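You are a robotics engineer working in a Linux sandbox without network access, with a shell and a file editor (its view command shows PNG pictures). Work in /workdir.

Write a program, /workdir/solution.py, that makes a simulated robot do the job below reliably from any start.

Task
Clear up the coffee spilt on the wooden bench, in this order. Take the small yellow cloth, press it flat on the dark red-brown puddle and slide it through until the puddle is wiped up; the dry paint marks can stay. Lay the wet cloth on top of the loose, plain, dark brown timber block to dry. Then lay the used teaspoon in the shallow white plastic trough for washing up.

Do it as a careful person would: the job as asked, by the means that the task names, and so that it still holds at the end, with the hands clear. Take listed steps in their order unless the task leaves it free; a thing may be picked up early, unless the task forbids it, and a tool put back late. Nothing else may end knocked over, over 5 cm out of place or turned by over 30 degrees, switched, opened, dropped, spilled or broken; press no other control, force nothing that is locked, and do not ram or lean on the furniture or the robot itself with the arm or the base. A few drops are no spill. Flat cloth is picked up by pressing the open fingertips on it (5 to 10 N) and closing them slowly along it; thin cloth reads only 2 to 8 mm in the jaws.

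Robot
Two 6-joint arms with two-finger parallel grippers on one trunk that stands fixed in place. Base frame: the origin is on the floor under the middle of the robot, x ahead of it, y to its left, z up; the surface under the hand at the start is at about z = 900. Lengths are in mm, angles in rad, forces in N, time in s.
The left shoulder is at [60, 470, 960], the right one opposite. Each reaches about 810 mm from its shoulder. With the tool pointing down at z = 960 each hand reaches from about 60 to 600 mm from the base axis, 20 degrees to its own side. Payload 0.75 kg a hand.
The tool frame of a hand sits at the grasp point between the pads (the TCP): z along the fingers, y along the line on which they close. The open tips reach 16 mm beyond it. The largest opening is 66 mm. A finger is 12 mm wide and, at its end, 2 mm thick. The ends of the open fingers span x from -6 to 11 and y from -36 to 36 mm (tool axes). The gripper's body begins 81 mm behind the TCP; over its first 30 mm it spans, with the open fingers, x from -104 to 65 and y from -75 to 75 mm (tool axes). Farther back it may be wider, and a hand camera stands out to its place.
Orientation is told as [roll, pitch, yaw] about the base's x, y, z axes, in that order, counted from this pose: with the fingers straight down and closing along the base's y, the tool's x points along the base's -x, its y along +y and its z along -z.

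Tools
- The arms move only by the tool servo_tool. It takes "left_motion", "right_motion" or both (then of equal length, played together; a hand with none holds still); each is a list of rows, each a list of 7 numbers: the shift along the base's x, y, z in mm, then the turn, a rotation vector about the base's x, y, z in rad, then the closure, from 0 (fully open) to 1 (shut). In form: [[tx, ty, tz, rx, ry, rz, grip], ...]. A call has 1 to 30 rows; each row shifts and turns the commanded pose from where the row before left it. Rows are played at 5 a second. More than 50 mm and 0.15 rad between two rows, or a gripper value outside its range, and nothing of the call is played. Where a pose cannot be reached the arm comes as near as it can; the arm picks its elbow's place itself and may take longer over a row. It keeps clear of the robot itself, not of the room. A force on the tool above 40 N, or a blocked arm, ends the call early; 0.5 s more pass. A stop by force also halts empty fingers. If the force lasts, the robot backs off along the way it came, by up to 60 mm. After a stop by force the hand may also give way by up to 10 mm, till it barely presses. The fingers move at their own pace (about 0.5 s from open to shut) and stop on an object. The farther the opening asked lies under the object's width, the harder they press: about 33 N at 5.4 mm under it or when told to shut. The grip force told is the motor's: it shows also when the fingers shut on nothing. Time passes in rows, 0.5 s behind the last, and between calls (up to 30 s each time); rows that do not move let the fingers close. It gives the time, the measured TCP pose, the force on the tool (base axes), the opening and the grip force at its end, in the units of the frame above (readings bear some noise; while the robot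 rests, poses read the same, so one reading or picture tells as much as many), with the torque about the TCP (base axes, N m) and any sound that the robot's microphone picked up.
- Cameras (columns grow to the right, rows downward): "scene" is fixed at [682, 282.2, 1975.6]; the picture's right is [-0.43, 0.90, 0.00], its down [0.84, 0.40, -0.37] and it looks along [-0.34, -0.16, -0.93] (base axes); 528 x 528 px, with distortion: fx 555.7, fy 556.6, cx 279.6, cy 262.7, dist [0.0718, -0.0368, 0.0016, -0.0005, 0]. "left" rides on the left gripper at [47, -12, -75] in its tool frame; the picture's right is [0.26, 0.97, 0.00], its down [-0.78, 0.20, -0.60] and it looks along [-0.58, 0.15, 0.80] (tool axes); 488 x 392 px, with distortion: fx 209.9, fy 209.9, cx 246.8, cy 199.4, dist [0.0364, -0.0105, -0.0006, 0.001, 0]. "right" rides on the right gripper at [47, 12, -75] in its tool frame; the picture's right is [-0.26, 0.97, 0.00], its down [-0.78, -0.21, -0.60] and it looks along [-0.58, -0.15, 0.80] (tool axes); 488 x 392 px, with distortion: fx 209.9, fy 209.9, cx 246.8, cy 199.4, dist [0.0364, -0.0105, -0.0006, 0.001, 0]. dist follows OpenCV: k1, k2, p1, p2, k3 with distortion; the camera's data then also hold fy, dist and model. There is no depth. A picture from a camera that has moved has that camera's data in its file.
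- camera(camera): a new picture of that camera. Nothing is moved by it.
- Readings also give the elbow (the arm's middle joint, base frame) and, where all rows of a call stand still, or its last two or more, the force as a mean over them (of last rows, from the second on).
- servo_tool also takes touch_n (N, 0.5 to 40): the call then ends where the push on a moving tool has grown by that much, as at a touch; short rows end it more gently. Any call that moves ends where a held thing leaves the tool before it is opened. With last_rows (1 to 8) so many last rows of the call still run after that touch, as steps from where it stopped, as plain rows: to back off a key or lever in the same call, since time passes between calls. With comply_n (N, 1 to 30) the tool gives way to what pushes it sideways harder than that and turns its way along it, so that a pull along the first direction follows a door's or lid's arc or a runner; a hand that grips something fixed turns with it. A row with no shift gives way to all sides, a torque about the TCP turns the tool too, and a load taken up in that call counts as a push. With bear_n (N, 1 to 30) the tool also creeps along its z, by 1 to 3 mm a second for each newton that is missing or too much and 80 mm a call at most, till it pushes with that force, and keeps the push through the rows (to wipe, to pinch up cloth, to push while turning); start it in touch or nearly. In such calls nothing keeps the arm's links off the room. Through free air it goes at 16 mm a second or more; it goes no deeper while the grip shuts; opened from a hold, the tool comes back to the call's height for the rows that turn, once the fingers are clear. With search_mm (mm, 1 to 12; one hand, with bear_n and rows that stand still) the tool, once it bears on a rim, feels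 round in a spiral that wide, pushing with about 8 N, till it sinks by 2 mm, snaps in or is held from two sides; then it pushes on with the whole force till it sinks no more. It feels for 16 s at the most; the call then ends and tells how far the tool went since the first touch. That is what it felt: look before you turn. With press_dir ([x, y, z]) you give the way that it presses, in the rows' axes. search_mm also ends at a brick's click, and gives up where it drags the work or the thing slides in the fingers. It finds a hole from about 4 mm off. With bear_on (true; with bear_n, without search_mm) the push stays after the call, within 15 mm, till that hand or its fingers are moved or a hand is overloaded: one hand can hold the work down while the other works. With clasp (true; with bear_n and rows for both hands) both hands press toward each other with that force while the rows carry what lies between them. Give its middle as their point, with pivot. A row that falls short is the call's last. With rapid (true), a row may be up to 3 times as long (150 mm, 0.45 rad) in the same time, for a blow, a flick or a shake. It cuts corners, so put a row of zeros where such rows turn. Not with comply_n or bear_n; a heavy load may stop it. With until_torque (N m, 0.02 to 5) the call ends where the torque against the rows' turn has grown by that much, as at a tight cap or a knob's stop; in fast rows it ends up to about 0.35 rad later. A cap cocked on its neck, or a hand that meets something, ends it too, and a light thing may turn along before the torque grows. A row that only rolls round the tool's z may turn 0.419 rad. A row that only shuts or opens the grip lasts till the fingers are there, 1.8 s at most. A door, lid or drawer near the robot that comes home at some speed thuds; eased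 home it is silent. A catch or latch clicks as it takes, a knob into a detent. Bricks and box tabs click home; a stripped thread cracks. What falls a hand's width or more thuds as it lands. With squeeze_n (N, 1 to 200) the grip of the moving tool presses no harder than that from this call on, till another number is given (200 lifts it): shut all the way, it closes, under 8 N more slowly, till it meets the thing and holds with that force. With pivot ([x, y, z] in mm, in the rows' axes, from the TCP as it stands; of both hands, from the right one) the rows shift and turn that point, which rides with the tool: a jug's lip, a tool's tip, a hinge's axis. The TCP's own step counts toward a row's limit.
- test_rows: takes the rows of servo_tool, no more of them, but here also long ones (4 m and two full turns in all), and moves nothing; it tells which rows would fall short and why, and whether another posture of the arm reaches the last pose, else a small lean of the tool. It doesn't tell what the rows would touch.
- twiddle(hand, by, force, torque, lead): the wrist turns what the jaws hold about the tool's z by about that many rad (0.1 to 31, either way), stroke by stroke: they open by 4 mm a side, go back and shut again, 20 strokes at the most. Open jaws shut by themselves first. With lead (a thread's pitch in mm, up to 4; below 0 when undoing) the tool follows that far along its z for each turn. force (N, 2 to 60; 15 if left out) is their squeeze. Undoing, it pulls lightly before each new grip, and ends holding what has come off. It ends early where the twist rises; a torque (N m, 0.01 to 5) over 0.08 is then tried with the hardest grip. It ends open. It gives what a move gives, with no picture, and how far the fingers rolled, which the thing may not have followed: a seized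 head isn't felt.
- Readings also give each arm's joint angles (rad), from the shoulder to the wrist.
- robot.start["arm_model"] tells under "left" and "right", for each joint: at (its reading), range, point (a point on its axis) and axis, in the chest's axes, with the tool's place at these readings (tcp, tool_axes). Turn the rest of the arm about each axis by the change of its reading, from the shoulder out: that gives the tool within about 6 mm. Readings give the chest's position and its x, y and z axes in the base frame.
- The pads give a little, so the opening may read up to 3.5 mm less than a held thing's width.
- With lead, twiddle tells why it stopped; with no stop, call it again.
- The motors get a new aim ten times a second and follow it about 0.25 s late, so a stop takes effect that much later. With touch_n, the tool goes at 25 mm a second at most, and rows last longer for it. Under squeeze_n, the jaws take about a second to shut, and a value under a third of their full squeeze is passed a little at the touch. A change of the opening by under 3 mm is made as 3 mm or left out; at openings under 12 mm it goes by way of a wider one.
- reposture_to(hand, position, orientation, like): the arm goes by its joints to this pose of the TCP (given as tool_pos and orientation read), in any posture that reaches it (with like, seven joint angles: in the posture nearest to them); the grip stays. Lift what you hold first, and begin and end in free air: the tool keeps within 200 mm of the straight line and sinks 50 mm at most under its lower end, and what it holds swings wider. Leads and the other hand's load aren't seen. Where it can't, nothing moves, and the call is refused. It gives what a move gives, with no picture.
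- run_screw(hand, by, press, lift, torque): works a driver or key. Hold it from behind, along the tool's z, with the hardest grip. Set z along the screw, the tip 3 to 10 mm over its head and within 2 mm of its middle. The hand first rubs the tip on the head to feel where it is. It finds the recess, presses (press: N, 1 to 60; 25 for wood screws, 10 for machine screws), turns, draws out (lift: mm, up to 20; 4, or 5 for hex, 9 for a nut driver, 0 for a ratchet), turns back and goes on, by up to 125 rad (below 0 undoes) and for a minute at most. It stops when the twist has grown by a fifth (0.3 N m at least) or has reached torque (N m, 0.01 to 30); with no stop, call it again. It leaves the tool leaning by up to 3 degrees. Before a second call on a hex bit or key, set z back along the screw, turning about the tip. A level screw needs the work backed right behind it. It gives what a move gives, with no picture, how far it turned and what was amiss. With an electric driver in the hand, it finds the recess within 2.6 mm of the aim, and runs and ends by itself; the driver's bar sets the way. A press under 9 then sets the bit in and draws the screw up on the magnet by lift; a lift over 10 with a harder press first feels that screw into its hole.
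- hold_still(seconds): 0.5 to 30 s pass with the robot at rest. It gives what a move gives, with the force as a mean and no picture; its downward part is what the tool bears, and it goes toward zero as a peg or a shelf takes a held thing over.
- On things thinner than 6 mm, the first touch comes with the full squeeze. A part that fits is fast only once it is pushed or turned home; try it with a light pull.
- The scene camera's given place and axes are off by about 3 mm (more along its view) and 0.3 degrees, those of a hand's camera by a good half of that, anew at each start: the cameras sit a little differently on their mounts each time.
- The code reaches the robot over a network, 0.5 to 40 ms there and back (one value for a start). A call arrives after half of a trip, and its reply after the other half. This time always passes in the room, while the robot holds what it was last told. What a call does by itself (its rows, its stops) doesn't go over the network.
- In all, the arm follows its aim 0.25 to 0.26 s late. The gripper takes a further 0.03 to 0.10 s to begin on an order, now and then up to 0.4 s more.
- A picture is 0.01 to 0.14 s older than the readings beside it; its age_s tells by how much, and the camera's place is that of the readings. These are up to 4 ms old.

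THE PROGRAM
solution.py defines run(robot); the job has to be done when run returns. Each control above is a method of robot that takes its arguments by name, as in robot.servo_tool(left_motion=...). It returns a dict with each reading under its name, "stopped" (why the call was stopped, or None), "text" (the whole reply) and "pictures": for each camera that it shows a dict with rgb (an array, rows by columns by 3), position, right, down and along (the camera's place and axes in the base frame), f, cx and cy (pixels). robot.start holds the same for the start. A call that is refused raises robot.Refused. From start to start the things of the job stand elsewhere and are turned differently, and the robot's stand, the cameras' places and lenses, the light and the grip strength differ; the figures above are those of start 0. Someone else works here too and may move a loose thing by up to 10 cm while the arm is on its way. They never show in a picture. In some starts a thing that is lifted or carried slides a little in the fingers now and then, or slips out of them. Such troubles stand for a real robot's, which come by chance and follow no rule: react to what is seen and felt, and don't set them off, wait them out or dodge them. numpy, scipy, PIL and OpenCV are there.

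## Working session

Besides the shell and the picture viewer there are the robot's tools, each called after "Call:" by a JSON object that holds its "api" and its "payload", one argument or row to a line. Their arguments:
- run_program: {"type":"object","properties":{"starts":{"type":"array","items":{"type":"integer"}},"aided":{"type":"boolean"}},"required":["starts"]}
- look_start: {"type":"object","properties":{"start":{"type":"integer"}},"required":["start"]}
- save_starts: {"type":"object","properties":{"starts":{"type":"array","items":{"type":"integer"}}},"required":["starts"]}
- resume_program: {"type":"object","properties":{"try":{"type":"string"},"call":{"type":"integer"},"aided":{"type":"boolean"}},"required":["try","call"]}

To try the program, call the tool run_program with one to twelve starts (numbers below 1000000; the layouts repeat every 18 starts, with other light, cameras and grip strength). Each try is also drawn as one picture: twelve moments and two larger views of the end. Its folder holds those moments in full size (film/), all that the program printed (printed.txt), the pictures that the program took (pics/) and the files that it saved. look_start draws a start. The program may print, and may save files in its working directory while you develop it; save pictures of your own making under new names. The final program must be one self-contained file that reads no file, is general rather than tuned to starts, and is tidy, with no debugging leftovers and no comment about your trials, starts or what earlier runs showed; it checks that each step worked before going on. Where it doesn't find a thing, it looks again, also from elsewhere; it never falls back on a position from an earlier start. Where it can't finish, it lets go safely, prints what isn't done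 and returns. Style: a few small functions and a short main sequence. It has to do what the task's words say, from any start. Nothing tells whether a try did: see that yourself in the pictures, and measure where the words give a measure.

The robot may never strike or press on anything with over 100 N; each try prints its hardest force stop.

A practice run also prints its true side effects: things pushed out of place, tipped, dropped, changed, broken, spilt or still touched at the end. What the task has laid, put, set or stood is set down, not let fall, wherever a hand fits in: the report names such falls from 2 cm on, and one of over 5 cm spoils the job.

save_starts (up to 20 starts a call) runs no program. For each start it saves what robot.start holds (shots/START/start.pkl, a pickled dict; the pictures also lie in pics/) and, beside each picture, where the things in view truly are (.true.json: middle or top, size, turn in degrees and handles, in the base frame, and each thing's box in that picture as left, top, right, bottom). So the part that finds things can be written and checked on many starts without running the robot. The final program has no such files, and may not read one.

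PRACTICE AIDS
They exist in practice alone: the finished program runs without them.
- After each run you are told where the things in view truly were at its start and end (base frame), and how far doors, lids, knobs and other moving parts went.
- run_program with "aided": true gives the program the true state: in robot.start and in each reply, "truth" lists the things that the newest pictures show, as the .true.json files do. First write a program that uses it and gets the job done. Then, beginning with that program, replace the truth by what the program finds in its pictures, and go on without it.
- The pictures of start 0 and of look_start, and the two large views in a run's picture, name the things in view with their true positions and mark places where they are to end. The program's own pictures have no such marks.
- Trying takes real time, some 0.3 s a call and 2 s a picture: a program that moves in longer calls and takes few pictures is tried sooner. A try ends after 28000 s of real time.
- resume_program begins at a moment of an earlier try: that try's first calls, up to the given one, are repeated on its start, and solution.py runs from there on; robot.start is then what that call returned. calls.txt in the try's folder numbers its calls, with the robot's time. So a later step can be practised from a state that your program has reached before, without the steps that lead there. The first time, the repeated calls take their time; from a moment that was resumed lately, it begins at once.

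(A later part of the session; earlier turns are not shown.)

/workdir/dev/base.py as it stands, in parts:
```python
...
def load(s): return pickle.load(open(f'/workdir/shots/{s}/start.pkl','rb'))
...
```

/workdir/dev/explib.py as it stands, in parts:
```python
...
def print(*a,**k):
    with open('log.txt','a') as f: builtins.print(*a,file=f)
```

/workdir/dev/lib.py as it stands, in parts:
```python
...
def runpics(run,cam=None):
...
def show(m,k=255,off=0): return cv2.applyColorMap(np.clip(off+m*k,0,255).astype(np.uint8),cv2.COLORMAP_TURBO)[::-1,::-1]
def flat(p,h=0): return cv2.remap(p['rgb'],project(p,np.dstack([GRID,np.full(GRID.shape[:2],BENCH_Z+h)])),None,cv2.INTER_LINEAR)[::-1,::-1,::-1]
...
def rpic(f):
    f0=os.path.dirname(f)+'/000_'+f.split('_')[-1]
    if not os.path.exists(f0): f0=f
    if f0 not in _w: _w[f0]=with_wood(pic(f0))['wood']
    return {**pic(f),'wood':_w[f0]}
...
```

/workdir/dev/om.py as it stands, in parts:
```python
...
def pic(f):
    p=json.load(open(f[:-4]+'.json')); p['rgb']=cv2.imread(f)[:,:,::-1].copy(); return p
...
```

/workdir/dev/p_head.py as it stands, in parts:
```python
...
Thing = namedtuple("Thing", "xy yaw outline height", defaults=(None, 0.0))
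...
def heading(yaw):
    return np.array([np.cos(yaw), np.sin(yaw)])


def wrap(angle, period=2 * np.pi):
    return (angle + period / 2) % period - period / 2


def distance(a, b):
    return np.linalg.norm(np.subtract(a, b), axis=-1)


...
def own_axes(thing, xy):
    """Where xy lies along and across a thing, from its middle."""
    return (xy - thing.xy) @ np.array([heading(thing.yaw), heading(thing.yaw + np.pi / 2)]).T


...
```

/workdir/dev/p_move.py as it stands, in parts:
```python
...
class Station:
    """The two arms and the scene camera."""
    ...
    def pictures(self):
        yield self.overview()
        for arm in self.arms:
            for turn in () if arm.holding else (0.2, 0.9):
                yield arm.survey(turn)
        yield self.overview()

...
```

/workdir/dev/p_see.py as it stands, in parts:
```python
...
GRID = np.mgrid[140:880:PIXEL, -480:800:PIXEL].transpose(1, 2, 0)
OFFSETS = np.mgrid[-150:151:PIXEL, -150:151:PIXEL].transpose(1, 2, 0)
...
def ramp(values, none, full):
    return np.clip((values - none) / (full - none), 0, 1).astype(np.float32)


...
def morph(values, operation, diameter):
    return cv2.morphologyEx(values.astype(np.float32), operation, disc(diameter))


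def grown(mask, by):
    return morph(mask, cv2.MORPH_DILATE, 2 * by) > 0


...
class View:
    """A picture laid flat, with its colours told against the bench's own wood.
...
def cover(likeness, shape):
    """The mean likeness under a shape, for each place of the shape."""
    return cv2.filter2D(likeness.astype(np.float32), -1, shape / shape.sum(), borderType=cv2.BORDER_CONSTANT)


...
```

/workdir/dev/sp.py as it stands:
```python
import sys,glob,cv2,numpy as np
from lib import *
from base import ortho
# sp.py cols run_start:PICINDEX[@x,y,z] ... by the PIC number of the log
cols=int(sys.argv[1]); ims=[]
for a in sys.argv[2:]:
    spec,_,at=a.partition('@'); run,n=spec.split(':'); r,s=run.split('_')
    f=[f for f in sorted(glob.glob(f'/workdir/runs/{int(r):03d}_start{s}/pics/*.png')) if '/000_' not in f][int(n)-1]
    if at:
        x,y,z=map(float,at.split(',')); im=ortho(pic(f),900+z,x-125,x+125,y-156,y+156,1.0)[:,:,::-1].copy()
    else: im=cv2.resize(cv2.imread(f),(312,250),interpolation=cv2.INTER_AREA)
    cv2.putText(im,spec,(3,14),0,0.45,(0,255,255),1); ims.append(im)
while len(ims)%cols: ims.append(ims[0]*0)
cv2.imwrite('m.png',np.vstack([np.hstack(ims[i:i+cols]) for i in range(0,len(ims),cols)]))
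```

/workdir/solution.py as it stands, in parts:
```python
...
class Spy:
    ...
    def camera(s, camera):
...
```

```bash
cd /workdir/dev; grep -nE 'SAW|==|!!|TRUE spoon|PIC' ../runs/022_start93/log.txt | sed -n '/take_spoon/,$p' | cut -c1-110 | sed -n '14,75p'; python3 sp.py 4 21_93:19@300,100,7 21_93:20 21_93:21 21_93:21@300,120,7 21_97:15@380,-120,7 21_97:16 21_97:17 21_97:18 21_98:19@300,100,7 21_98:20 21_98:24 21_98:25 21_98:26 21_97:19@380,-120,7 21_97:22 21_97:24
```

```text
153:118 PIC 19 scene ['overview', 'pictures', 'find']
154:   SAW see_spoon [318. 136.] 72° h0 a1624 0.41
155:== take_spoon
158:121 PIC 20 right ['look', 'take_spoon', 'g']
159:   SAW see_spoon [314. 154.] 68° h0 a1616 0.45
163:125 PIC 21 right ['look', 'take_spoon', 'g']
164:   SAW see_spoon None 0.30
165:!! UPSET the spoon has been moved
168:128 PIC 22 scene ['overview', 'pictures', 'find']
169:   SAW see_trough [ 282. -124.] 96° h0 a33748 0.62
170:129 PIC 23 scene ['overview', 'put_spoon_in_trough', 'run']
171:130 PIC 24 scene ['overview', 'pictures', 'find']
172:   SAW see_spoon [318. 136.] 72° h0 a1624 0.41
173:== take_spoon
176:133 PIC 25 right ['look', 'take_spoon', 'g']
177:   SAW see_spoon [316. 150.] 68° h0 a1616 0.50
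181:137 PIC 26 right ['look', 'take_spoon', 'g']
182:   SAW see_spoon None 0.30
183:!! UPSET the spoon has been moved
186:140 PIC 27 scene ['overview', 'pictures', 'find']
187:   SAW see_trough [ 282. -124.] 96° h0 a33748 0.62
188:141 PIC 28 scene ['overview', 'put_spoon_in_trough', 'run']
189:142 PIC 29 scene ['overview', 'pictures', 'find']
190:   SAW see_spoon [318. 136.] 72° h0 a1624 0.42
191:== take_spoon
194:145 PIC 30 right ['look', 'take_spoon', 'g']
195:   SAW see_spoon [314. 150.] 68° h0 a1616 0.44
199:149 PIC 31 right ['look', 'take_spoon', 'g']
200:   SAW see_spoon None 0.30
201:!! UPSET the spoon has been moved
204:152 PIC 32 scene ['overview', 'pictures', 'find']
205:   SAW see_trough [ 282. -124.] 96° h0 a33748 0.62
206:153 PIC 33 scene ['overview', 'put_spoon_in_trough', 'run']
207:154 PIC 34 scene ['overview', 'pictures', 'find']
208:   SAW see_spoon [318. 136.] 72° h0 a1624 0.41
209:== take_spoon
212:157 PIC 35 right ['look', 'take_spoon', 'g']
213:   SAW see_spoon [314. 146.] 68° h0 a1616 0.46
217:161 PIC 36 right ['look', 'take_spoon', 'g']
218:   SAW see_spoon None 0.30
219:!! UPSET the spoon has been moved
222:164 PIC 37 scene ['overview', 'pictures', 'find']
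223:   SAW see_trough [ 282. -124.] 96° h0 a33748 0.64
224:165 PIC 38 scene ['overview', 'put_spoon_in_trough', 'run']
225:166 PIC 39 scene ['overview', 'pictures', 'find']
226:   SAW see_spoon [318. 136.] 72° h0 a1624 0.41
227:== take_spoon
230:169 PIC 40 right ['look', 'take_spoon', 'g']
231:   SAW see_spoon [314. 150.] 68° h0 a1616 0.47
235:173 PIC 41 right ['look', 'take_spoon', 'g']
236:   SAW see_spoon None 0.30
237:!! UPSET the spoon has been moved
240:176 PIC 42 scene ['overview', 'pictures', 'find']
241:   SAW see_trough [ 282. -124.] 96° h0 a33748 0.63
242:177 PIC 43 scene ['overview', 'put_spoon_in_trough', 'run']
243:178 PIC 44 scene ['overview', 'pictures', 'find']
244:   SAW see_spoon [318. 136.] 72° h0 a1624 0.42
245:== take_spoon
248:181 PIC 45 right ['look', 'take_spoon', 'g']
249:   SAW see_spoon [314. 152.] 68° h0 a1616 0.46
253:185 PIC 46 right ['look', 'take_spoon', 'g']
254:   SAW see_spoon None 0.30
```

View /workdir/dev/m.png

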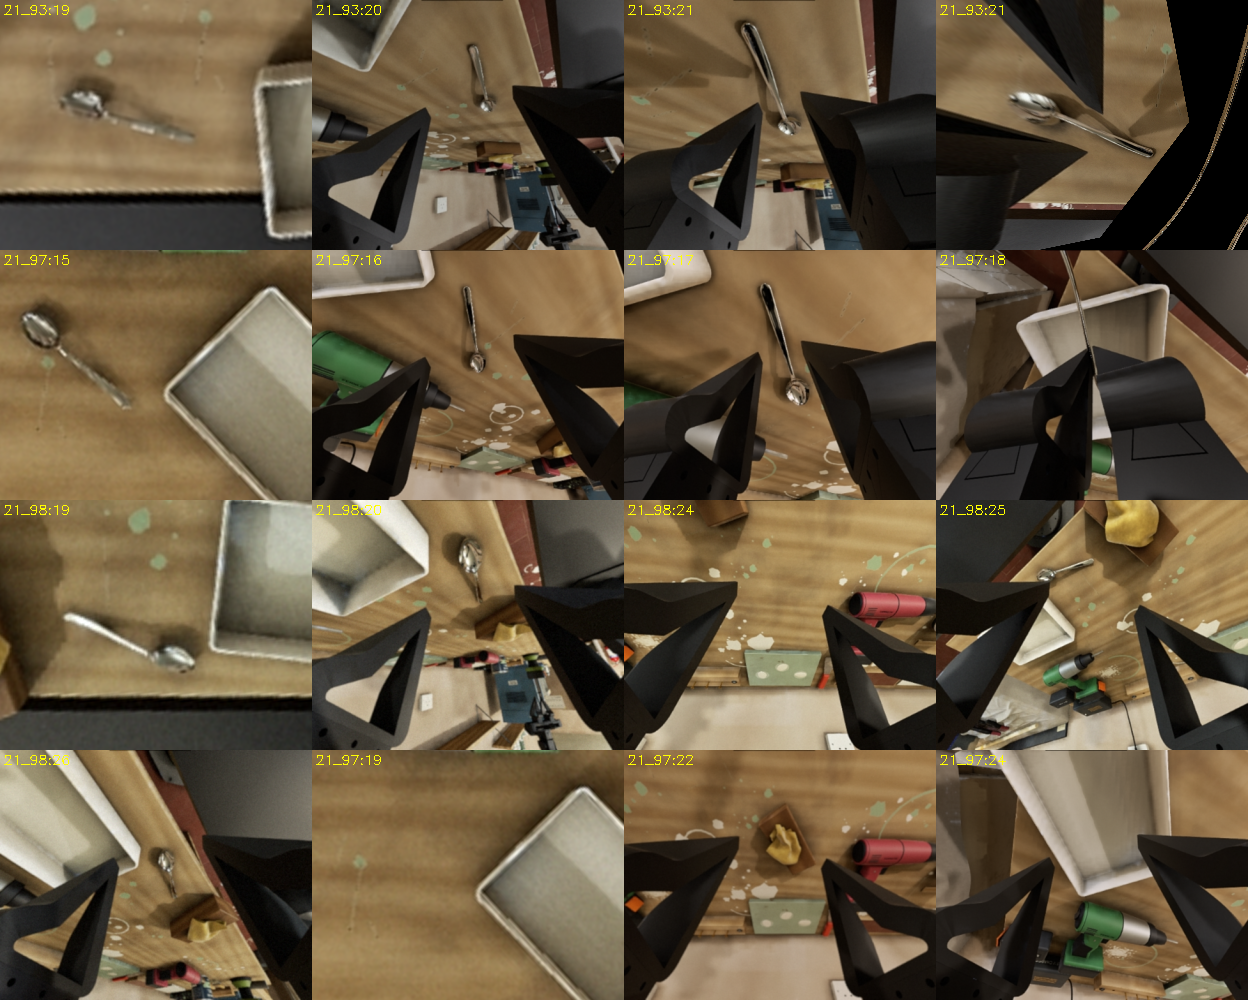

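```bash
cd /workdir/dev; awk '{printf "%s:%s%s ", $1, $2, ($4=="camera"?"C":"")}' ../runs/021_start97/calls.txt | cut -c1-2600; echo; cat ../runs/021_start97/pics/165_right.json; echo; cat om.py | head -20; grep -h -B1 -A14 'squeeze_n=10' ../runs/022_start98/log.txt | cut -c1-170
```

```text
1:4.2 2:9.2 3:9.2C 4:9.3C 5:14.2C 6:15.1 7:20.0 8:21.5 9:25.2 10:29.0 11:32.7 12:34.4 13:34.4C 14:35.6 15:36.6 16:37.5 17:38.5 18:42.2 19:45.9 20:47.6 21:47.7C 22:53.6 23:55.5 24:56.9 25:59.0 26:60.0 27:61.7 28:65.5 29:67.2 30:70.1 31:71.8 32:72.8 33:74.3 34:76.0 35:79.7 36:81.4 37:84.4 38:86.1 39:87.1 40:88.6 41:90.3 42:94.1 43:95.8 44:98.7 45:100.4 46:101.4 47:103.0 48:104.7 49:105.4 50:109.1 51:112.9 52:114.6 53:117.5 54:119.2 55:120.2 56:121.1 57:125.3 58:125.3C 59:126.5C 60:136.4 61:138.2 62:141.9 63:143.6 64:146.3 65:148.1 66:149.0 67:150.5 68:152.4 69:153.2 70:156.9 71:160.6 72:162.3 73:165.0 74:166.8 75:167.8 76:169.3 77:171.0 78:171.8 79:175.5 80:179.2 81:180.9 82:183.6 83:185.4 84:186.3 85:187.8 86:189.5 87:190.2 88:194.0 89:197.7 90:199.4 91:202.1 92:203.9 93:204.8 94:205.7 95:209.6 96:209.7C 97:210.8C 98:214.3 99:214.3C 100:218.2 101:220.7 102:221.6 103:223.1 104:226.8 105:230.6 106:232.3 107:233.0 108:233.7 109:234.4 110:235.2 111:236.9 112:238.6 113:241.6 114:241.7C 115:243.2C 116:243.3C 117:244.1C 118:244.2C 119:248.4 120:253.3 121:253.4C 122:257.8 123:258.8 124:259.8 125:260.5 126:261.2 127:261.2C 128:265.8 129:266.8 130:270.5 131:274.2 132:275.9 133:278.0 134:279.3 135:281.2 136:283.9 137:283.9C 138:286.7 139:287.8 140:288.5 141:292.3 142:294.0 143:294.9 144:298.6 145:298.6C 146:300.1C 147:300.2C 148:307.8 149:310.5 150:310.5C 151:313.2 152:320.7 153:324.6 154:324.6C 155:328.5 156:336.0 157:339.7 158:339.7C 159:349.7 160:349.7C 161:351.2C 162:351.2C 163:358.3 164:361.1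 165:361.1C 166:363.8 167:370.7 168:374.6 169:374.6C 170:378.6 171:385.9 172:389.6 173:389.7C 174:399.8 175:399.9C 176:401.3C 177:401.3C 178:408.5 179:411.2 180:411.3C 181:414.0 182:421.2 183:425.1 184:425.1C 185:429.2 186:436.8 187:440.3 188:440.3C 189:450.3 190:450.4C 191:451.7C 192:451.8C 193:458.8 194:461.5 195:461.5C 196:464.2 197:471.4 198:475.3 199:475.3C 200:479.2 201:485.9 202:489.6 203:489.7C 204:499.4 205:499.5C 206:500.8C 207:500.8C 208:507.8 209:510.6 210:510.7C 211:513.4 212:520.0 213:523.9 214:524.0C 215:528.0 216:534.6 217:538.3 218:538.3C 219:548.0 220:548.0C 221:549.2C 222:549.3C 223:555.8 224:558.5 225:558.5C 226:561.3 227:567.8 228:571.7 229:571.8C 230:575.7 231:582.5 232:586.0 233:586.1C 234:596.5 235:596.5C 236:598.0C 237:598.0C 238:606.0 239:608.7 240:608.7C 241:611.4 242:618.9 243:622.9 244:622.9C 245:626.8 246:633.7 247:637.5 248:637.5C 249:647.8 250:647.8C 251:649.3C 252:649.4C 253:656.6 254:659.4 255:659.4C 256:662.1 257:669.2 258:673.1 259:673.1C 260:677.0 261:683.6 262:687.2 263:687.2C 264:696.5 265:696.6C 266:697.9C 267:697.9C 268:704.8 269:707

{"position": [243.0, -332.9, 1090.5], "right": [-0.4903, 0.8716, 0.0022], "down": [0.7022, 0.3935, 0.5934], "along": [0.5164, 0.2925, -0.8049], "f": 209.9, "cx": 246.8, "cy": 199.4, "fy": 209.9, "dist": [0.0364, -0.0105, -0.0006, 0.001, 0], "model": "radial", "age_s": 0.034}
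import sys,glob,json,os,cv2,numpy as np
sys.path.insert(0,'/workdir/dev')
from base import *
def pic(f):
    p=json.load(open(f[:-4]+'.json')); p['rgb']=cv2.imread(f)[:,:,::-1].copy(); return p
if __name__=='__main__':
    # om.py run cols x0 x1 y0 y1 res z patterns
    run=sys.argv[1]; cols=int(sys.argv[2]); x0,x1,y0,y1,res,z=map(float,sys.argv[3:9]); ims=[]
    for pat in sys.argv[9:]:
        for f in sorted(glob.glob(f'/workdir/runs/{run}*/pics/{pat}.png')):
            im=ortho(pic(f),z,x0,x1,y0,y1,res)[:,:,::-1].copy()
            cv2.putText(im,f.split('/')[3].split('start')[1]+':'+os.path.basename(f)[:-4],(3,14),0,0.45,(0,255,255),1); ims.append(im)
    while len(ims)%cols: ims.append(ims[0]*0)
    out=np.vstack([np.hstack(ims[i:i+cols]) for i in range(0,len(ims),cols)]); cv2.imwrite('/workdir/dev/o.png',out); print(out.shape)
89 l t182 6 d [0 0 0] -> [261  85 902] [-1  0 -8] F [-4  8  5] w 32.0 g 0.1 bear_n=1 
90 l t186 3 d [0 0 0] -> [261  85 902] [-1  0 -8] F [-3  3  7] w 5.9 g 9.8 squeeze_n=10 
91 l t186 1 d [0 0 0] -> [261  85 902] [-1  0 -8] F [-3  2  6] w 5.9 g 10.0 
92 l t188 7 d [39  3 93] -> [298  88 987] [ 0  0 -8] F [-10  13  -5] w 5.9 g 10.5 
== lay_spoon
93 l t192 16 d [-6 41  9] -> [299 129 987] [  -3    0 -111] F [ 10 -15   1] w 5.9 g 10.2 
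94 l t193 2 d [ -3   4 -22] -> [295 134 966] [   0    0 -112] F [ 11 -14   2] w 5.9 g 10.5 
95 l t196 16 d [0 0 0] -> [294 134 933] [   1   -1 -112] F [ 1 -1  7] w 5.9 g 10.1 bear_n=5 
96 l t200 16 d [0 0 0] -> [294 134 901] [   2   -1 -112] F [-1  1  6] w 5.9 g 10.2 bear_n=5 
97 l t204 16 d [0 0 0] -> [294 134 901] [   2   -1 -112] F [ 2 -3 15] w 5.9 g 10.2 bear_n=5 
98 l t206 6 d [0 0 0] -> [294 134 901] [   2   -1 -112] F [-3  5  2] w 5.9 g 9.8 bear_n=1 
99 l t206 1 d [0 0 4] -> [293 136 902] [   1   -1 -112] F [-5 10 -2] w 5.9 g 10.2 
100 l t207 1 d [0 0 4] -> [292 137 902] [   1   -1 -112] F [-4  6 -4] w 5.9 g 9.9 
101 l t208 1 d [0 0 4] -> [292 137 904] [   1   -1 -112] F [-4  6 -6] w 5.9 g 10.1 
102 l t210 6 d [0 0 0] -> [292 136 905] [   1   -1 -112] F [-3  2 -5] w 28.1 g 0.1 
103 l t211 6 d [ 0  0 80] -> [294 134 975] [  -1    0 -112] F [ 0 -1 -8] w 28.1 g 0.1 
--
147 r t318 6 d [0 0 0] -> [299 134 901] [  0 -26  64] F [1 1 8] w 32.0 g 0.1 bear_n=1 
148 r t320 3 d [0 0 0] -> [292 137 901] [  1 -27  64] F [-4 -7  4] w 2.3 g 14.9 squeeze_n=10 
149 r t321 1 d [0 0 0] -> [292 137 901] [  0 -27  64] F [-5 -7  5] w 2.3 g 10.2 
150 r t323 7 d [ 8 -6 94] -> [306 128 987] [  0 -26  64] F [-13 -30 -10] w 2.3 g 9.7 
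151 r t325 10 d [  50 -281    9] -> [ 357 -153  989] [ 2  0 84] F [14 14  2] w 2.3 g 10.4 
152 PIC 34 right ['look', 'line_up', 'put_spoon_in_trough']
      TRUE spoon [360, -162, 1004] -83.0 86 
   SAW see_trough [342. -84.] 84° h0 a33748 0.45
== lay_spoon
153 r t328 4 d [-16  63   6] -> [343 -91 993] [  0 -20  84] F [14 15  4] w 2.3 g 9.9 
154 r t329 3 d [ -1   6 -28] -> [339 -85 972] [ -1 -23  84] F [9 9 4] w 2.3 g 9.8 
155 r t330 1 d [ 3  1 -7] -> [339 -84 970] [  0 -23  84] F [-11 -12  -4] w 2.3 g 10.1 
156 r t334 16 d [0 0 0] -> [342 -83 925] [ -1 -23  85] F [2 3 7] w 2.3 g 9.5 bear_n=5 
157 r t337 16 d [0 0 0] -> [342 -82 906] [ -1 -23  85] F [ 0  1 10] w 2.3 g 9.8 bear_n=5 
158 r t341 16 d [0 0 0] -> [342 -82 906] [ -1 -23  84] F [ 2  0 11] w 2.3 g 9.7 bear_n=5 
159 r t343 6 d [0 0 0] -> [342 -82 906] [ -1 -23  84] F [ 0 -2  7] w 2.3 g 9.8 bear_n=1 
```

View /workdir/runs/021_start97/pics/165_right.png

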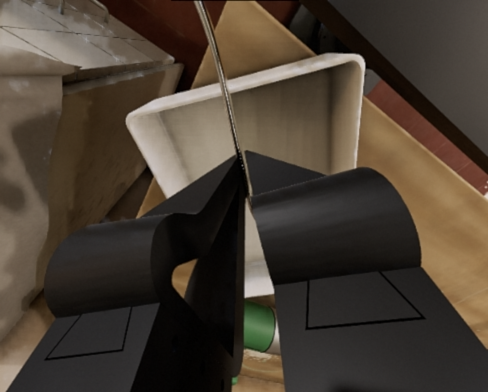

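```bash
cd /workdir/dev; cat > e9.py <<'E'
def run(robot):
    r = robot.start
    print(r['text'][:900])
    for c in ('scene', 'right'):
        p = robot.camera(camera=c)
        print([(t['name'], t.get('centre'), t.get('yaw'), t.get('tilt')) for t in p['truth'] if t['name'] == 'teaspoon'])
E
cp e9.py ../solution.py
```

```text
(no output)
```

Call:
{"api": "resume_program", "payload": {
  "try": "021_start97",
  "call": 140,
  "aided": true
}}

```text
start 97: the program ran to its end; ended at 289 s after 2 calls; force stops 0; side effects: teaspoon is still touched; picture: runs/023_start97/film.png
truly, at the start (base frame, mm): tack cloth middle [721.0, 121.0, 902.0], its own corners [[766.0, 164.0, 901.0], [762.0, 165.0, 902.0], [762.0, 163.0, 903.0], [765.0, 161.0, 904.0]], 28% lying open; dark timber offcut middle [498.0, 428.0, 922.0], turned 32.0 degrees; teaspoon middle [399.0, -35.0, 907.0], turned 49.0 degrees; paste trough top [344.0, -253.0, 904.0], turned -135.0 degrees; paste trough middle [344.0, -253.0, 925.0], turned -135.0 degrees; green cordless driver chuck middle [540.0, -26.0, 932.0], turned to 0.0 degrees (shut 0.0, open 360.0); green cordless driver middle [604.0, -128.0, 932.0], turned 90.0 degrees; green cordless driver trigger middle [595.0, -120.0, 932.0], slid to -0.0 (shut 0.0, open 9.0)
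truly, at the end (base frame, mm): tack cloth middle [489.0, 413.0, 957.0], its own corners [[475.0, 417.0, 945.0], [470.0, 426.0, 946.0], [454.0, 426.0, 946.0], [477.0, 425.0, 950.0]], 17% lying open; dark timber offcut middle [498.0, 428.0, 922.0], turned 32.0 degrees; teaspoon middle [343.0, -255.0, 977.0], turned 54.0 degrees; paste trough top [344.0, -253.0, 904.0], turned -135.0 degrees; paste trough middle [344.0, -253.0, 925.0], turned -135.0 degrees; green cordless driver middle [604.0, -128.0, 932.0], turned 90.0 degrees; green cordless driver trigger middle [595.0, -120.0, 932.0], slid to -0.0 (shut 0.0, open 9.0); green cordless driver chuck middle [540.0, -26.0, 932.0], turned to 0.0 degrees (shut 0.0, open 360.0); cordless heat gun middle [579.0, 730.0, 932.0], turned 90.0 degrees; cordless heat gun trigger middle [570.0, 690.0, 932.0], slid to -0.0 (shut 0.0, open 9.0); tool battery middle [700.0, -290.0, 926.0], turned -90.0 degrees; battery release latch middle [700.0, -351.0, 924.0], turned to -0.0 degrees (shut 0.0, open 13.0); sage paint tin middle [560.0, 935.0, 953.0], turned -90.0 degrees; tool battery middle [726.0, -135.0, 932.0], turned 90.0 degrees; tool battery middle [360.0, 1100.0, 1048.0], turned 180.0 degrees; battery release latch middle [299.0, 1100.0, 1046.0], turned to -0.0 degrees (shut 0.0, open 13.0)
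truly, parts that move: green cordless driver chuck turns from 0 (shut) to 360 (open) degrees: 0 at the start, 0 to 0 on the way, 0 at the end; green cordless driver trigger slides from 0 (shut) to 9 (open) mm: -0 at the start, -0 to -0 on the way, -0 at the end; cordless heat gun trigger slides from 0 (shut) to 9 (open) mm: -0 at the start, -0 to -0 on the way, -0 at the end; battery release latch turns from 0 (shut) to 13 (open) degrees: -0 at the start, -0 to -0 on the way, -0 at the end; second brass screw slides from 0 (shut) to 25 (open) mm: 0 at the start, 0 to 0 on the way, 0 at the end; left brass screw slides from 0 (shut) to 25 (open) mm: 0 at the start, 0 to 0 on the way, 0 at the end; third brass screw slides from 0 (shut) to 25 (open) mm: 0 at the start, 0 to 0 on the way, 0 at the end; sanding pad turns from 0 (shut) to 360 (open) degrees: -0 at the start, -0 to -0 on the way, -0 at the end
t: 288.5
left_tool_pos: [329.4, 697.8, 1151.8]
left_orientation: [-0.028, -0.022, 0.7]
left_wrist_force: [-2.2, -1.4, -1.3]
left_wrist_torque: [-0.02, -0.02, -0.02]
left_width: 59.5
left_grasp_force: 0.1
left_joint angles: [-0.717, 0.012, 0.0, 1.246, 0.028, 1.862, -0.009]
left_elbow: [108.0, 511.0, 1258.9]
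right_tool_pos: [344.6, -252.3, 980.4]
right_orientation: [-0.005, -0.021, 0.768]
right_wrist_force: [2.3, 1.3, 4.9]
right_wrist_torque: [0.25, -0.15, 0.02]
right_width: 1.9
right_grasp_force: 10.8
right_joint angles: [0.654, 0.017, 0.0, 1.819, -0.002, 1.285, -0.113]
right_elbow: [112.1, -430.9, 1259.1]
right joints allow a turn about the tool's z of: [3.142, -2.793]
chest position: [-0.2, 0.1, 959.9]
chest axes: [[1.0, 0.0, 0.0], [0.0, 1.0, 0.0], [0.0, 0.0, 1.0]]
[('teaspoon', [343.0, -254.0, 977.0], 54.0, 92)]
[('teaspoon', [343.0, -255.0, 977.0], 54.0, 92)]
```

```bash
cd /workdir/dev; cat > e9.py <<'E'
def run(robot):
    def tell(r):
        print(r['t'], r['right_tool_pos'], r['right_wrist_force'], r['right_width'], r['right_grasp_force'], r['stopped'])
        p = robot.camera(camera='scene')
        print('   ', [(t.get('centre'), t.get('yaw'), t.get('tilt')) for t in p['truth'] if t['name'] == 'teaspoon'])
    tell(robot.start | {'stopped': robot.start.get('stopped')})
E
cp e9.py ../solution.py
```

```text
(no output)
```

Call:
{"api": "resume_program", "payload": {
  "try": "021_start97",
  "call": 142,
  "aided": true
}}

```text
start 97: the program ran to its end; ended at 294 s after 1 calls; force stops 0; side effects: teaspoon is still touched; picture: runs/024_start97/film.png
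truly, at the start (base frame, mm): tack cloth middle [721.0, 121.0, 902.0], its own corners [[766.0, 164.0, 901.0], [762.0, 165.0, 902.0], [762.0, 163.0, 903.0], [765.0, 161.0, 904.0]], 28% lying open; dark timber offcut middle [498.0, 428.0, 922.0], turned 32.0 degrees; teaspoon middle [399.0, -35.0, 907.0], turned 49.0 degrees; paste trough top [344.0, -253.0, 904.0], turned -135.0 degrees; paste trough middle [344.0, -253.0, 925.0], turned -135.0 degrees; green cordless driver chuck middle [540.0, -26.0, 932.0], turned to 0.0 degrees (shut 0.0, open 360.0); green cordless driver middle [604.0, -128.0, 932.0], turned 90.0 degrees; green cordless driver trigger middle [595.0, -120.0, 932.0], slid to -0.0 (shut 0.0, open 9.0)
truly, at the end (base frame, mm): tack cloth middle [489.0, 413.0, 957.0], its own corners [[475.0, 417.0, 945.0], [470.0, 426.0, 946.0], [454.0, 426.0, 946.0], [477.0, 425.0, 950.0]], 17% lying open; dark timber offcut middle [498.0, 428.0, 922.0], turned 32.0 degrees; teaspoon middle [339.0, -257.0, 1010.0], turned 56.0 degrees; paste trough top [344.0, -253.0, 904.0], turned -135.0 degrees; paste trough middle [344.0, -253.0, 925.0], turned -135.0 degrees; green cordless driver middle [604.0, -128.0, 932.0], turned 90.0 degrees; green cordless driver trigger middle [595.0, -120.0, 932.0], slid to -0.0 (shut 0.0, open 9.0); green cordless driver chuck middle [540.0, -26.0, 932.0], turned to 0.0 degrees (shut 0.0, open 360.0); cordless heat gun middle [579.0, 730.0, 932.0], turned 90.0 degrees; cordless heat gun trigger middle [570.0, 690.0, 932.0], slid to -0.0 (shut 0.0, open 9.0); paint tin lid middle [560.0, 935.0, 1010.0], turned -90.0 degrees; tool battery middle [700.0, -290.0, 926.0], turned -90.0 degrees; battery release latch middle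 [700.0, -351.0, 924.0], turned to -0.0 degrees (shut 0.0, open 13.0); sage paint tin middle [560.0, 935.0, 953.0], turned -90.0 degrees; tool battery middle [726.0, -135.0, 932.0], turned 90.0 degrees; tool battery middle [360.0, 1100.0, 1048.0], turned 180.0 degrees
truly, parts that move: green cordless driver chuck turns from 0 (shut) to 360 (open) degrees: 0 at the start, 0 to 0 on the way, 0 at the end; green cordless driver trigger slides from 0 (shut) to 9 (open) mm: -0 at the start, -0 to -0 on the way, -0 at the end; cordless heat gun trigger slides from 0 (shut) to 9 (open) mm: -0 at the start, -0 to -0 on the way, -0 at the end; battery release latch turns from 0 (shut) to 13 (open) degrees: -0 at the start, -0 to -0 on the way, -0 at the end
294.0 [341.8, -254.2, 1010.0] [-1.3, 0.8, -8.9] 0.0 24.5 None
    [([339.0, -257.0, 1010.0], 56.0, 91)]
```

```bash
cd /workdir/dev; cat p_head.py p_see.py p_move.py p_job.py > ../solution.py; cat >> ../solution.py <<'E'
def run(robot):
    st = Station(robot)
    for i in range(2):
        try:
            for p in st.pictures(): print('pic', p['position'])
        except Upset as e: print('UPSET', e)
E
cat p_dev.py >> ../solution.py; grep -h 'squeeze_n=10' ../runs/0{1,2}*/log.txt | sed -E 's/.*\] \[ *(-?[0-9]+) +(-?[0-9]+) +(-?[0-9]+)\] F.* w ([0-9.]+) g ([0-9.]+).*/lean\2 w\4 g\5;/' | tr '\n' ' '
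```

```text
lean-1 w5.7 g9.5; lean-1 w5.7 g10.0; lean0 w6.3 g10.0; lean-1 w6.3 g9.7; lean0 w6.1 g11.5; lean-5 w2.1 g12.4; lean-13 w5.5 g9.7; lean0 w6.0 g11.2; lean0 w6.0 g10.8; lean-29 w6.0 g11.9; lean-19 w5.8 g10.8; lean0 w5.9 g11.0; lean-4 w5.5 g10.7; lean0 w0.0 g3.7; lean0 w6.1 g14.9; lean-12 w6.0 g10.9; lean0 w6.0 g12.1; lean0 w6.0 g10.7; lean-14 w2.0 g17.4; lean-9 w5.5 g10.2; lean-24 w6.5 g20.4; lean-21 w6.5 g24.5; lean-16 w6.1 g15.9; lean-1 w5.7 g11.6; lean-26 w2.1 g8.5; lean-25 w2.0 g11.8; lean-20 w6.8 g19.3; lean-1 w5.4 g10.4; lean-17 w6.5 g11.5; lean0 w6.1 g11.2; lean0 w5.9 g10.9; lean-23 w6.8 g24.4; lean0 w5.9 g19.1; lean-6 w5.9 g10.1; lean-1 w6.2 g21.6; lean-1 w6.2 g18.9; lean-26 w5.5 g10.0; lean-1 w5.4 g10.3; lean0 w5.9 g9.8; lean-27 w2.3 g14.9; 
```

Call:
{"api": "run_program", "payload": {
  "starts": [98],
  "aided": true
}}

```text
start 98: the program ran to its end; ended at 65 s after 38 calls; force stops 0; side effects: none; picture: runs/025_start98/film.png
truly, at the start (base frame, mm): tack cloth middle [721.0, 122.0, 902.0], its own corners [[766.0, 164.0, 901.0], [762.0, 166.0, 902.0], [762.0, 163.0, 903.0], [765.0, 162.0, 904.0]], 28% lying open; dark timber offcut middle [287.0, 285.0, 922.0], turned -161.0 degrees; teaspoon middle [275.0, 83.0, 907.0], turned -11.0 degrees; paste trough top [348.0, -79.0, 904.0], turned 84.0 degrees; paste trough middle [348.0, -79.0, 925.0], turned 84.0 degrees; green cordless driver chuck middle [540.0, -25.0, 932.0], turned to 0.0 degrees (shut 0.0, open 360.0)
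truly, at the end (base frame, mm): tack cloth middle [721.0, 122.0, 902.0], its own corners [[766.0, 164.0, 901.0], [762.0, 166.0, 902.0], [762.0, 163.0, 903.0], [765.0, 162.0, 904.0]], 28% lying open; dark timber offcut middle [287.0, 285.0, 922.0], turned -161.0 degrees; teaspoon middle [275.0, 83.0, 907.0], turned -11.0 degrees; paste trough top [348.0, -79.0, 904.0], turned 84.0 degrees
truly, parts that move: green cordless driver chuck turns from 0 (shut) to 360 (open) degrees: 0 at the start, 0 to 0 on the way, 0 at the end; cordless heat gun trigger slides from 0 (shut) to 9 (open) mm: -0 at the start, -0 to -0 on the way, -0 at the end; battery release latch turns from 0 (shut) to 13 (open) degrees: -0 at the start, -0 to -0 on the way, -0 at the end; green cordless driver trigger slides from 0 (shut) to 9 (open) mm: -0 at the start, -0 to -0 on the way, -0 at the end
pic [ 660.   -69.8 1929.1]
pic [ 358.3  399.  1241.3]
pic [ 242.   230.1 1238.7]
pic [ 356.  -397.5 1240. ]
pic [ 241.9 -224.6 1239. ]
pic [ 660.   -69.8 1929.1]
pic [ 660.   -69.8 1929.1]
pic [ 355.5  400.5 1238.5]
pic [ 239.6  227.9 1244.1]
pic [ 357.9 -398.6 1240.9]
pic [ 238.5 -223.6 1239.3]
pic [ 660.   -69.8 1929.1]
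```

```bash
cd /workdir/dev; cat > v1.py <<'E'
from lib import *
L=[('021_start93',141,'right',(305,135)),('021_start93',146,'right',(305,135)),('021_start98',146,'right',(280,135)),('021_start98',165,'right',(280,135)),('021_start97',154,'right',(399,-35))]
rows=[]
for run,n,c,xy in L:
    p=rpic(f'/workdir/runs/{run}/pics/{n:03d}_{c}.png'); v=View(p,7)
    i,j=int((xy[0]-140)/2),int((xy[1]+480)/2); H,W=GRID.shape[:2]
    def crop(im): 
        im=im[::-1,::-1]; return cv2.resize(np.ascontiguousarray(im[max(i-55,0):max(i-55,0)+110,j-62:j+62][::-1,::-1]),None,fx=2,fy=2,interpolation=cv2.INTER_NEAREST)
    med=cv2.medianBlur(np.clip(128+v.light*50,0,255).astype(np.uint8),15).astype(np.float32)
    dev=v.light-(med-128)/50
    rows.append(np.hstack([crop(flat(p,7)),crop(show(v.light,60,160)),crop(show(v.rich,250,128)),crop(show(v.red,500,128)),crop(show(abs(dev),400))]))
cv2.imwrite('m.png',np.vstack(rows))
E
python3 v1.py
```

```text
(no output)
```

View /workdir/dev/m.png

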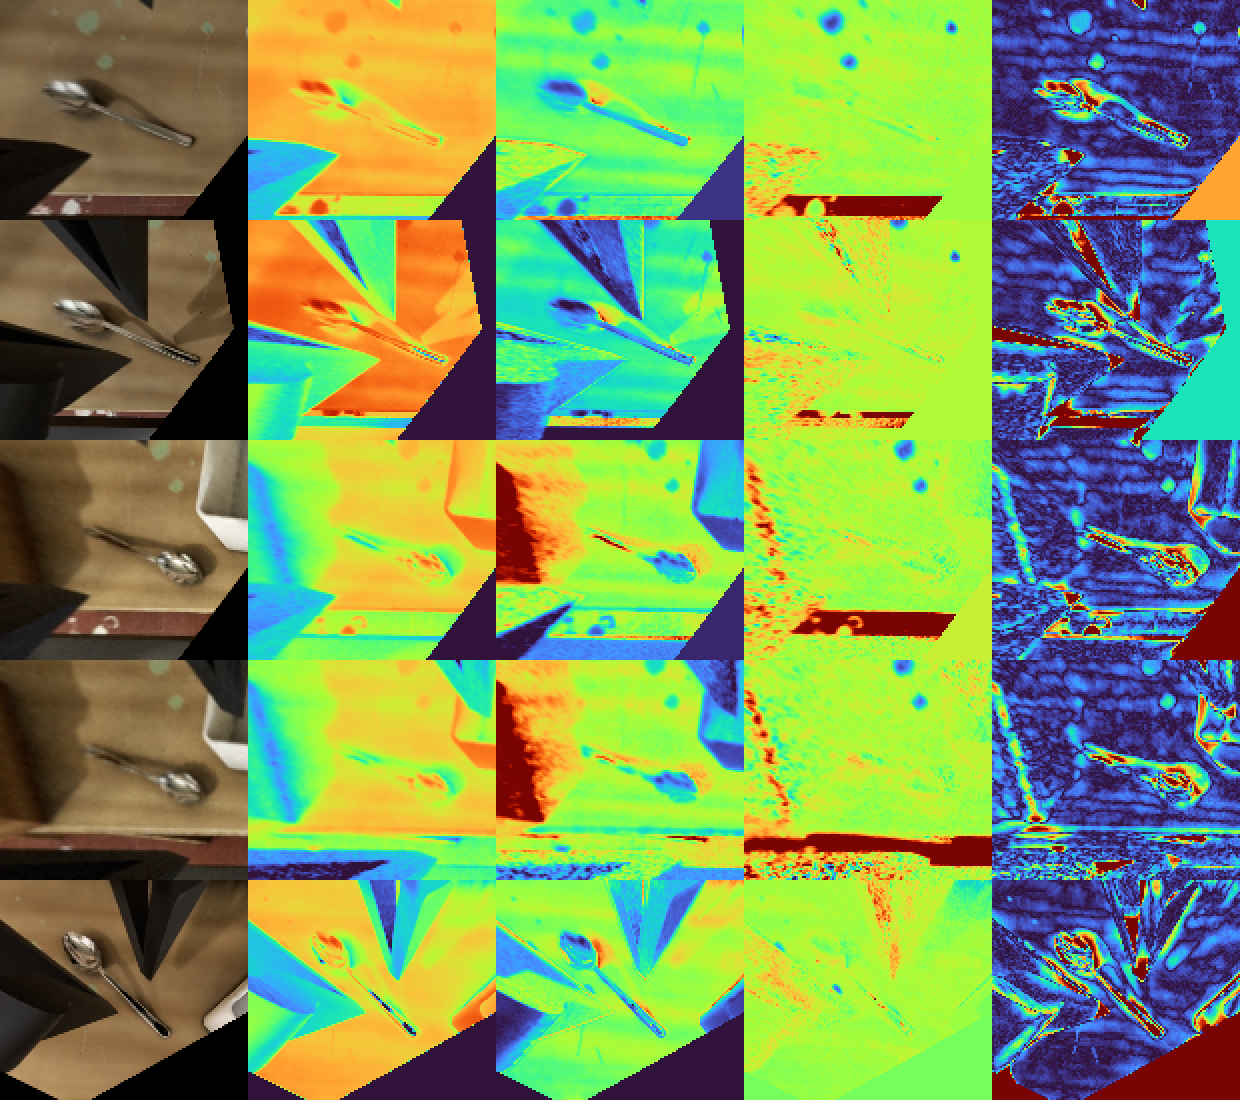

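```bash
cd /workdir/dev; nproc; cat > ds.py <<'E'
from lib import *
import pickle
# data set of spoon pictures: (name, file, true centre, true yaw, kind)
D=[]
for run in range(9,23):
    for d,n,f,t,e in runpics('%03d'%run):
        if 'spoon' not in t or t['spoon']['centre'][2]>909.5: continue
        s=t['spoon']; p=pic(f)
        if e['camera']=='scene':
            if 'find' in e['where'] or 'put_spoon_in_trough' in e['where']: kind='scene'
            else: continue
        elif 'take_spoon' in e['where']:
            kind='near' if p['position'][2]-900<165 else 'far'
        else: continue
        D.append((d[:3]+'_'+d.split('start')[1]+':%d'%n,f,np.array(s['centre'][:2]),s['yaw'],kind))
for s,xy,yaw,pics in ((93,(297,122),71,'138S 141R 146R 155R 160R 168R 173R 181R 186R 188R 190R 199R 203R 208R 225R 238R'),(98,(278,125),-110,'143S 146R 165R 183R 200R'),(97,(399,-35),49,'144S 147R 154R')):
    for q in pics.split():
        f=f'/workdir/runs/021_start{s}/pics/{q[:3]}_'+{'S':'scene','R':'right'}[q[3]]+'.png'
        D.append((f'021_{s}:{q[:3]}',f,np.array(xy,float),yaw,'scene' if q[3]=='S' else 'near' if pic(f)['position'][2]-900<165 else 'far'))
seen=set(); E=[]
for a in D:
    k=(a[0].split(':')[0],tuple(a[2]),a[4])
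    if a[4]=='scene' and k in seen: continue
    seen.add(k); E.append(a)
pickle.dump(E,open('ds.pkl','wb'))
import collections; print(collections.Counter(a[4] for a in E))
print([ (a[0],int(pic(a[1])['position'][2]-900)) for a in E if a[4]!='scene'][-30:])
E
python3 ds.py; cat tsee.py
```

```text
2
Counter({'near': 112, 'scene': 55, 'far': 37})
[('022_97:107', 204), ('022_97:111', 125), ('022_98:102', 216), ('022_98:106', 137), ('022_98:139', 149), ('022_98:149', 149), ('022_98:159', 146), ('022_98:169', 145), ('022_98:174', 93), ('021_93:141', 149), ('021_93:146', 88), ('021_93:155', 148), ('021_93:160', 92), ('021_93:168', 149), ('021_93:173', 93), ('021_93:181', 148), ('021_93:186', 92), ('021_93:188', 109), ('021_93:190', 87), ('021_93:199', 146), ('021_93:203', 90), ('021_93:208', 104), ('021_93:225', 91), ('021_93:238', 91), ('021_98:146', 149), ('021_98:165', 207), ('021_98:183', 205), ('021_98:200', 209), ('021_97:147', 204), ('021_97:154', 131)]
from lib import *
from multiprocessing import Pool
cv2.setNumThreads(1)
DEBUG['least']=0.05
def one(s):
    p=with_wood(load(s)['pictures']['scene']); t=truth(s); out=[]
    for k in range(s%18,78,18):
        for n,v in truth(k).items(): t.setdefault(n,v)
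    t={NAMES[k]:v for k,v in t.items() if k in NAMES}
    t['puddle']={'centre':[400,t['cloth']['centre'][1]+26],'yaw':0}
    for n,(f,per) in FIND.items():
        if len(sys.argv)>1 and n not in sys.argv[1:]: continue
        if n not in t: continue
        DEBUG['true']=t[n]['centre']; DEBUG['fp']=[0]; t0=time.time(); r=f(p); dt=time.time()-t0
        if r is None: out.append((n,s,999,0,0,dt,None)); continue
        e=r.xy-t[n]['centre'][:2]; a=wrap(np.degrees(r.yaw)-t[n].get('yaw',0),per); sc=DEBUG.pop('score',None) or 4*len(r.outline)
        out.append((n,s,np.hypot(*e),abs(a),float(sc),dt,r.xy,DEBUG['fp'][0]))
    return out
R=sum(Pool(os.cpu_count()).map(one,range(78)),[])
for n in FIND:
    v=[r for r in R if r[0]==n]
    if not v: continue
    good=[r for r in v if r[2]<20 and r[3]<12]
    print(n,len(good),'/',len(v),'err',np.percentile([r[2] for r in good],[50,90,100]),'score',np.percentile([r[4] for r in good],[0,5,10,50,100]),'fp',np.percentile([r[7] for r in good],[50,90,100]),'t %.2f'%np.mean([r[5] for r in v]))
    print('   bad:',' '.join('%d(%.0f,%.0f° %.2f%s)'%(r[1],r[2],r[3],r[4],'' if r[6] is None or r[2]<60 else ' @%d,%d'%tuple(r[6])) for r in v if not(r[2]<20 and r[3]<12)))
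```

```bash
cd /workdir/dev; cat > tv.py <<'E'
import lib
from lib import *
import pickle
from multiprocessing import Pool
cv2.setNumThreads(1)
FULL=GRID.copy()
def v0(view):
    slim = morph(ramp(view.rich, 0.02, -0.2) * ramp(view.red, -0.2, -0.12), cv2.MORPH_TOPHAT, 40)
    dark = (ramp(morph(view.light, cv2.MORPH_BLACKHAT, 30), 0.15, 0.4) * ramp(view.rich, 0.0, -0.15) * ramp(view.light, 0.3, 0.0))
    return slim, slim*morph(dark, cv2.MORPH_DILATE, 18)
def v1(view):
    grey = ramp(morph(view.rich, cv2.MORPH_BLACKHAT, 40), 0.06, 0.2) * ramp(view.red, -0.2, -0.12)
    dark = ramp(morph(view.light, cv2.MORPH_BLACKHAT, 30), 0.15, 0.4)
    streak = ramp(morph(view.light, cv2.MORPH_BLACKHAT, 14), 0.3, 0.7)
    return np.maximum(grey, streak), grey*morph(dark*grey*ramp(view.light, 0.3, 0.0), cv2.MORPH_DILATE, 18)
def v2(view):
    grey = ramp(morph(view.rich, cv2.MORPH_BLACKHAT, 40), 0.06, 0.2) * ramp(view.red, -0.2, -0.12)
    dark = ramp(morph(view.light, cv2.MORPH_BLACKHAT, 30), 0.15, 0.4)
    streak = ramp(morph(view.light, cv2.MORPH_BLACKHAT, 14), 0.2, 0.5)
    return np.maximum(grey, streak), grey*morph(dark*grey, cv2.MORPH_DILATE, 18)
exec(open('tv_more.py').read())
VS=[globals()[v] for v in sys.argv[2:]]
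def scores(slim,mirror,ground,G,xy,yaw,radius):
    t=(0,None); f=(0,None)
    d=distance(G,xy)
    for a in np.arange(0,360,6):
        along,across=own_axes(Thing(0,np.radians(a)),OFFSETS[25:-25,25:-25]).transpose(2,0,1)
        bowl = np.hypot((along - 47) / 23, across / 14) <= 1
        handle = (abs(along + 24) <= 44) & (abs(across) <= 3.5)
        whole = bowl | handle
        c = [np.maximum(cover(l, part) - cover(l, grown(part, 11) & ~whole), 0) for l, part in ((slim, handle), (mirror, bowl))]
        s=np.sqrt(c[0]*c[1])*ramp(cover(ground, grown(bowl, 16) & ~grown(whole, 5)), 0.3, 0.8)*(d<radius)
        ok=(d<40)&(abs(wrap(a-yaw,360))<20)
        m=s*ok
        if m.max()>t[0]: t=(m.max(),G[np.unravel_index(m.argmax(),m.shape)]-xy,wrap(a-yaw,360))
        m=s*~ok
        if m.max()>f[0]: f=(m.max(),G[np.unravel_index(m.argmax(),m.shape)]-xy,wrap(a-yaw,360))
    return t,f
def one(a):
    name,f,xy,yaw,kind=a
    view=View(rpic(f),7); out=[]
    R=1000 if kind=='scene' else 130
    i,j=((xy-FULL[0,0])/2).astype(int); r=(R+100)//2; sl=np.s_[max(i-r,0):i+r,max(j-r,0):j+r]
    close=kind=='near' and pic(f)['position'][2]-900<140
    ground=view.wood|(distance(FULL,xy+47*heading(np.radians(yaw)))<50) if close else view.wood
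    for v in VS:
        s,m=v(view); out.append(scores(s[sl],m[sl],ground[sl],FULL[sl],xy,yaw,R))
    return out
D=[a for a in pickle.load(open('ds.pkl','rb')) if a[4] in sys.argv[1].split(',')]
R=Pool(2).map(one,D)
for k,v in enumerate(VS):
    T=np.array([r[k][0][0] for r in R]); F=np.array([r[k][1][0] for r in R])
    print(v.__name__,'true',np.percentile(T,[0,2,5,10,50]),'false',np.percentile(F,[50,90,98,100]),'wrong',(F>T).sum(),'of',len(T))
    print('   ',' '.join('%s %.2f/%.2f%s;'%(a[0],r[k][0][0],r[k][1][0],'' if r[k][1][0]<r[k][0][0] or r[k][1][1] is None else '@%d,%d,%d°'%(*r[k][1][1],r[k][1][2])) for a,r in zip(D,R) if r[k][0][0]<0.34 or r[k][1][0]>r[k][0][0]))
E
touch tv_more.py; time python3 tv.py near,far v0 v1 v2
```

```text
v0 true [0.21 0.22 0.25 0.29 0.57] false [0.35 0.56 0.59 0.61] wrong 19 of 149
    016_19:189 0.58/0.59@4,-40,2°; 016_19:199 0.57/0.58@4,-40,2°; 016_19:209 0.58/0.59@4,-40,2°; 016_19:219 0.56/0.56@4,-40,2°; 016_19:228 0.57/0.59@4,-42,2°; 016_19:237 0.57/0.57@4,-42,2°; 016_19:246 0.58/0.59@4,-40,2°; 016_19:255 0.58/0.58@4,-40,2°; 016_19:264 0.57/0.59@4,-40,2°; 016_19:273 0.59/0.60@4,-40,2°; 018_19:10 0.57/0.57@4,-40,2°; 018_7:17 0.22/0.35@71,-103,152°; 020_14:100 0.37/0.38@99,-31,152°; 020_19:106 0.60/0.61@4,-40,2°; 022_93:153 0.25/0.20; 022_93:167 0.21/0.23@-1,74,-165°; 022_93:180 0.22/0.19; 022_93:192 0.21/0.20; 022_93:205 0.22/0.24@1,80,-165°; 022_93:218 0.21/0.20; 022_93:231 0.22/0.18; 022_98:139 0.31/0.29; 022_98:149 0.29/0.28; 022_98:159 0.29/0.27; 022_98:169 0.34/0.29; 021_93:141 0.33/0.35@-3,6,-179°; 021_93:146 0.27/0.21; 021_93:160 0.27/0.21; 021_93:168 0.31/0.31; 021_93:173 0.27/0.22; 021_93:181 0.31/0.33@-3,8,-179°; 021_93:186 0.30/0.25; 021_93:190 0.28/0.28; 021_93:199 0.31/0.32@-5,4,175°; 021_93:203 0.32/0.23; 021_93:225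 0.28/0.19; 021_93:238 0.27/0.23; 021_98:146 0.31/0.29;
v1 true [0.16 0.37 0.37 0.4  0.61] false [0.39 0.51 0.65 0.66] wrong 14 of 149
    016_19:189 0.64/0.65@4,-40,2°; 016_19:199 0.62/0.63@4,-40,2°; 016_19:209 0.63/0.65@4,-40,2°; 016_19:219 0.63/0.64@4,-40,2°; 016_19:228 0.64/0.65@4,-42,2°; 016_19:237 0.64/0.65@4,-40,2°; 016_19:246 0.64/0.65@4,-40,2°; 016_19:264 0.64/0.65@4,-40,2°; 016_19:273 0.66/0.66@4,-40,2°; 018_19:10 0.64/0.64@4,-40,2°; 018_7:17 0.16/0.32@61,-105,152°; 020_14:100 0.37/0.38@15,75,-172°; 020_19:106 0.66/0.66@4,-40,2°; 022_93:244 0.37/0.48@65,22,153°;
v2 true [0.16 0.36 0.38 0.4  0.6 ] false [0.39 0.51 0.64 0.65] wrong 15 of 149
    016_19:189 0.64/0.64@4,-40,2°; 016_19:199 0.62/0.62@4,-40,2°; 016_19:209 0.62/0.64@4,-40,2°; 016_19:219 0.63/0.63@4,-40,2°; 016_19:228 0.63/0.64@4,-42,2°; 016_19:237 0.63/0.64@4,-40,2°; 016_19:246 0.63/0.63@4,-40,2°; 016_19:264 0.62/0.64@4,-40,2°; 016_19:273 0.65/0.65@4,-40,2°; 018_19:10 0.63/0.63@4,-40,2°; 018_19:23 0.33/0.36@32,-12,158°; 018_19:51 0.32/0.35@33,-14,166°; 018_7:17 0.16/0.32@61,-105,152°; 020_19:106 0.65/0.65@4,-40,2°; 022_93:244 0.36/0.47@65,22,153°;
real	2m53.917s
user	5m36.669s
sys	0m1.096s
```

```bash
cd /workdir/dev; cat > v2.py <<'E'
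from lib import *
import pickle
src=open('tv.py').read(); exec(src[src.index('def v0'):src.index("VS=")])
V=globals()[sys.argv[1]]
D={a[0]:a for a in pickle.load(open('ds.pkl','rb'))}
rows=[]
for k in sys.argv[2:]:
    _,f,xy,yaw,kind=D[k]
    p=rpic(f); v=View(p,7); s,m=V(v)
    i,j=int((xy[0]-140)/2),int((xy[1]+480)/2)
    def crop(im):
        im=np.pad(im[::-1,::-1],((80,80),(80,80),(0,0))); im=cv2.resize(np.ascontiguousarray(im[i:i+160,j:j+160][::-1,::-1]),(240,240)); cv2.circle(im,(120,120),2,(0,0,255),-1); return im
    raw=cv2.resize(cv2.imread(f),(300,240)); cv2.putText(raw,k,(3,14),0,0.45,(0,255,255),1)
    rows.append(np.hstack([raw,crop(flat(p,7)),crop(show(s)),crop(show(m))]))
cv2.imwrite('m.png',np.vstack(rows))
E
python3 v2.py v1 016_19:189 018_7:17 020_14:100 022_93:244 021_98:146
```

```text
(no output)
```

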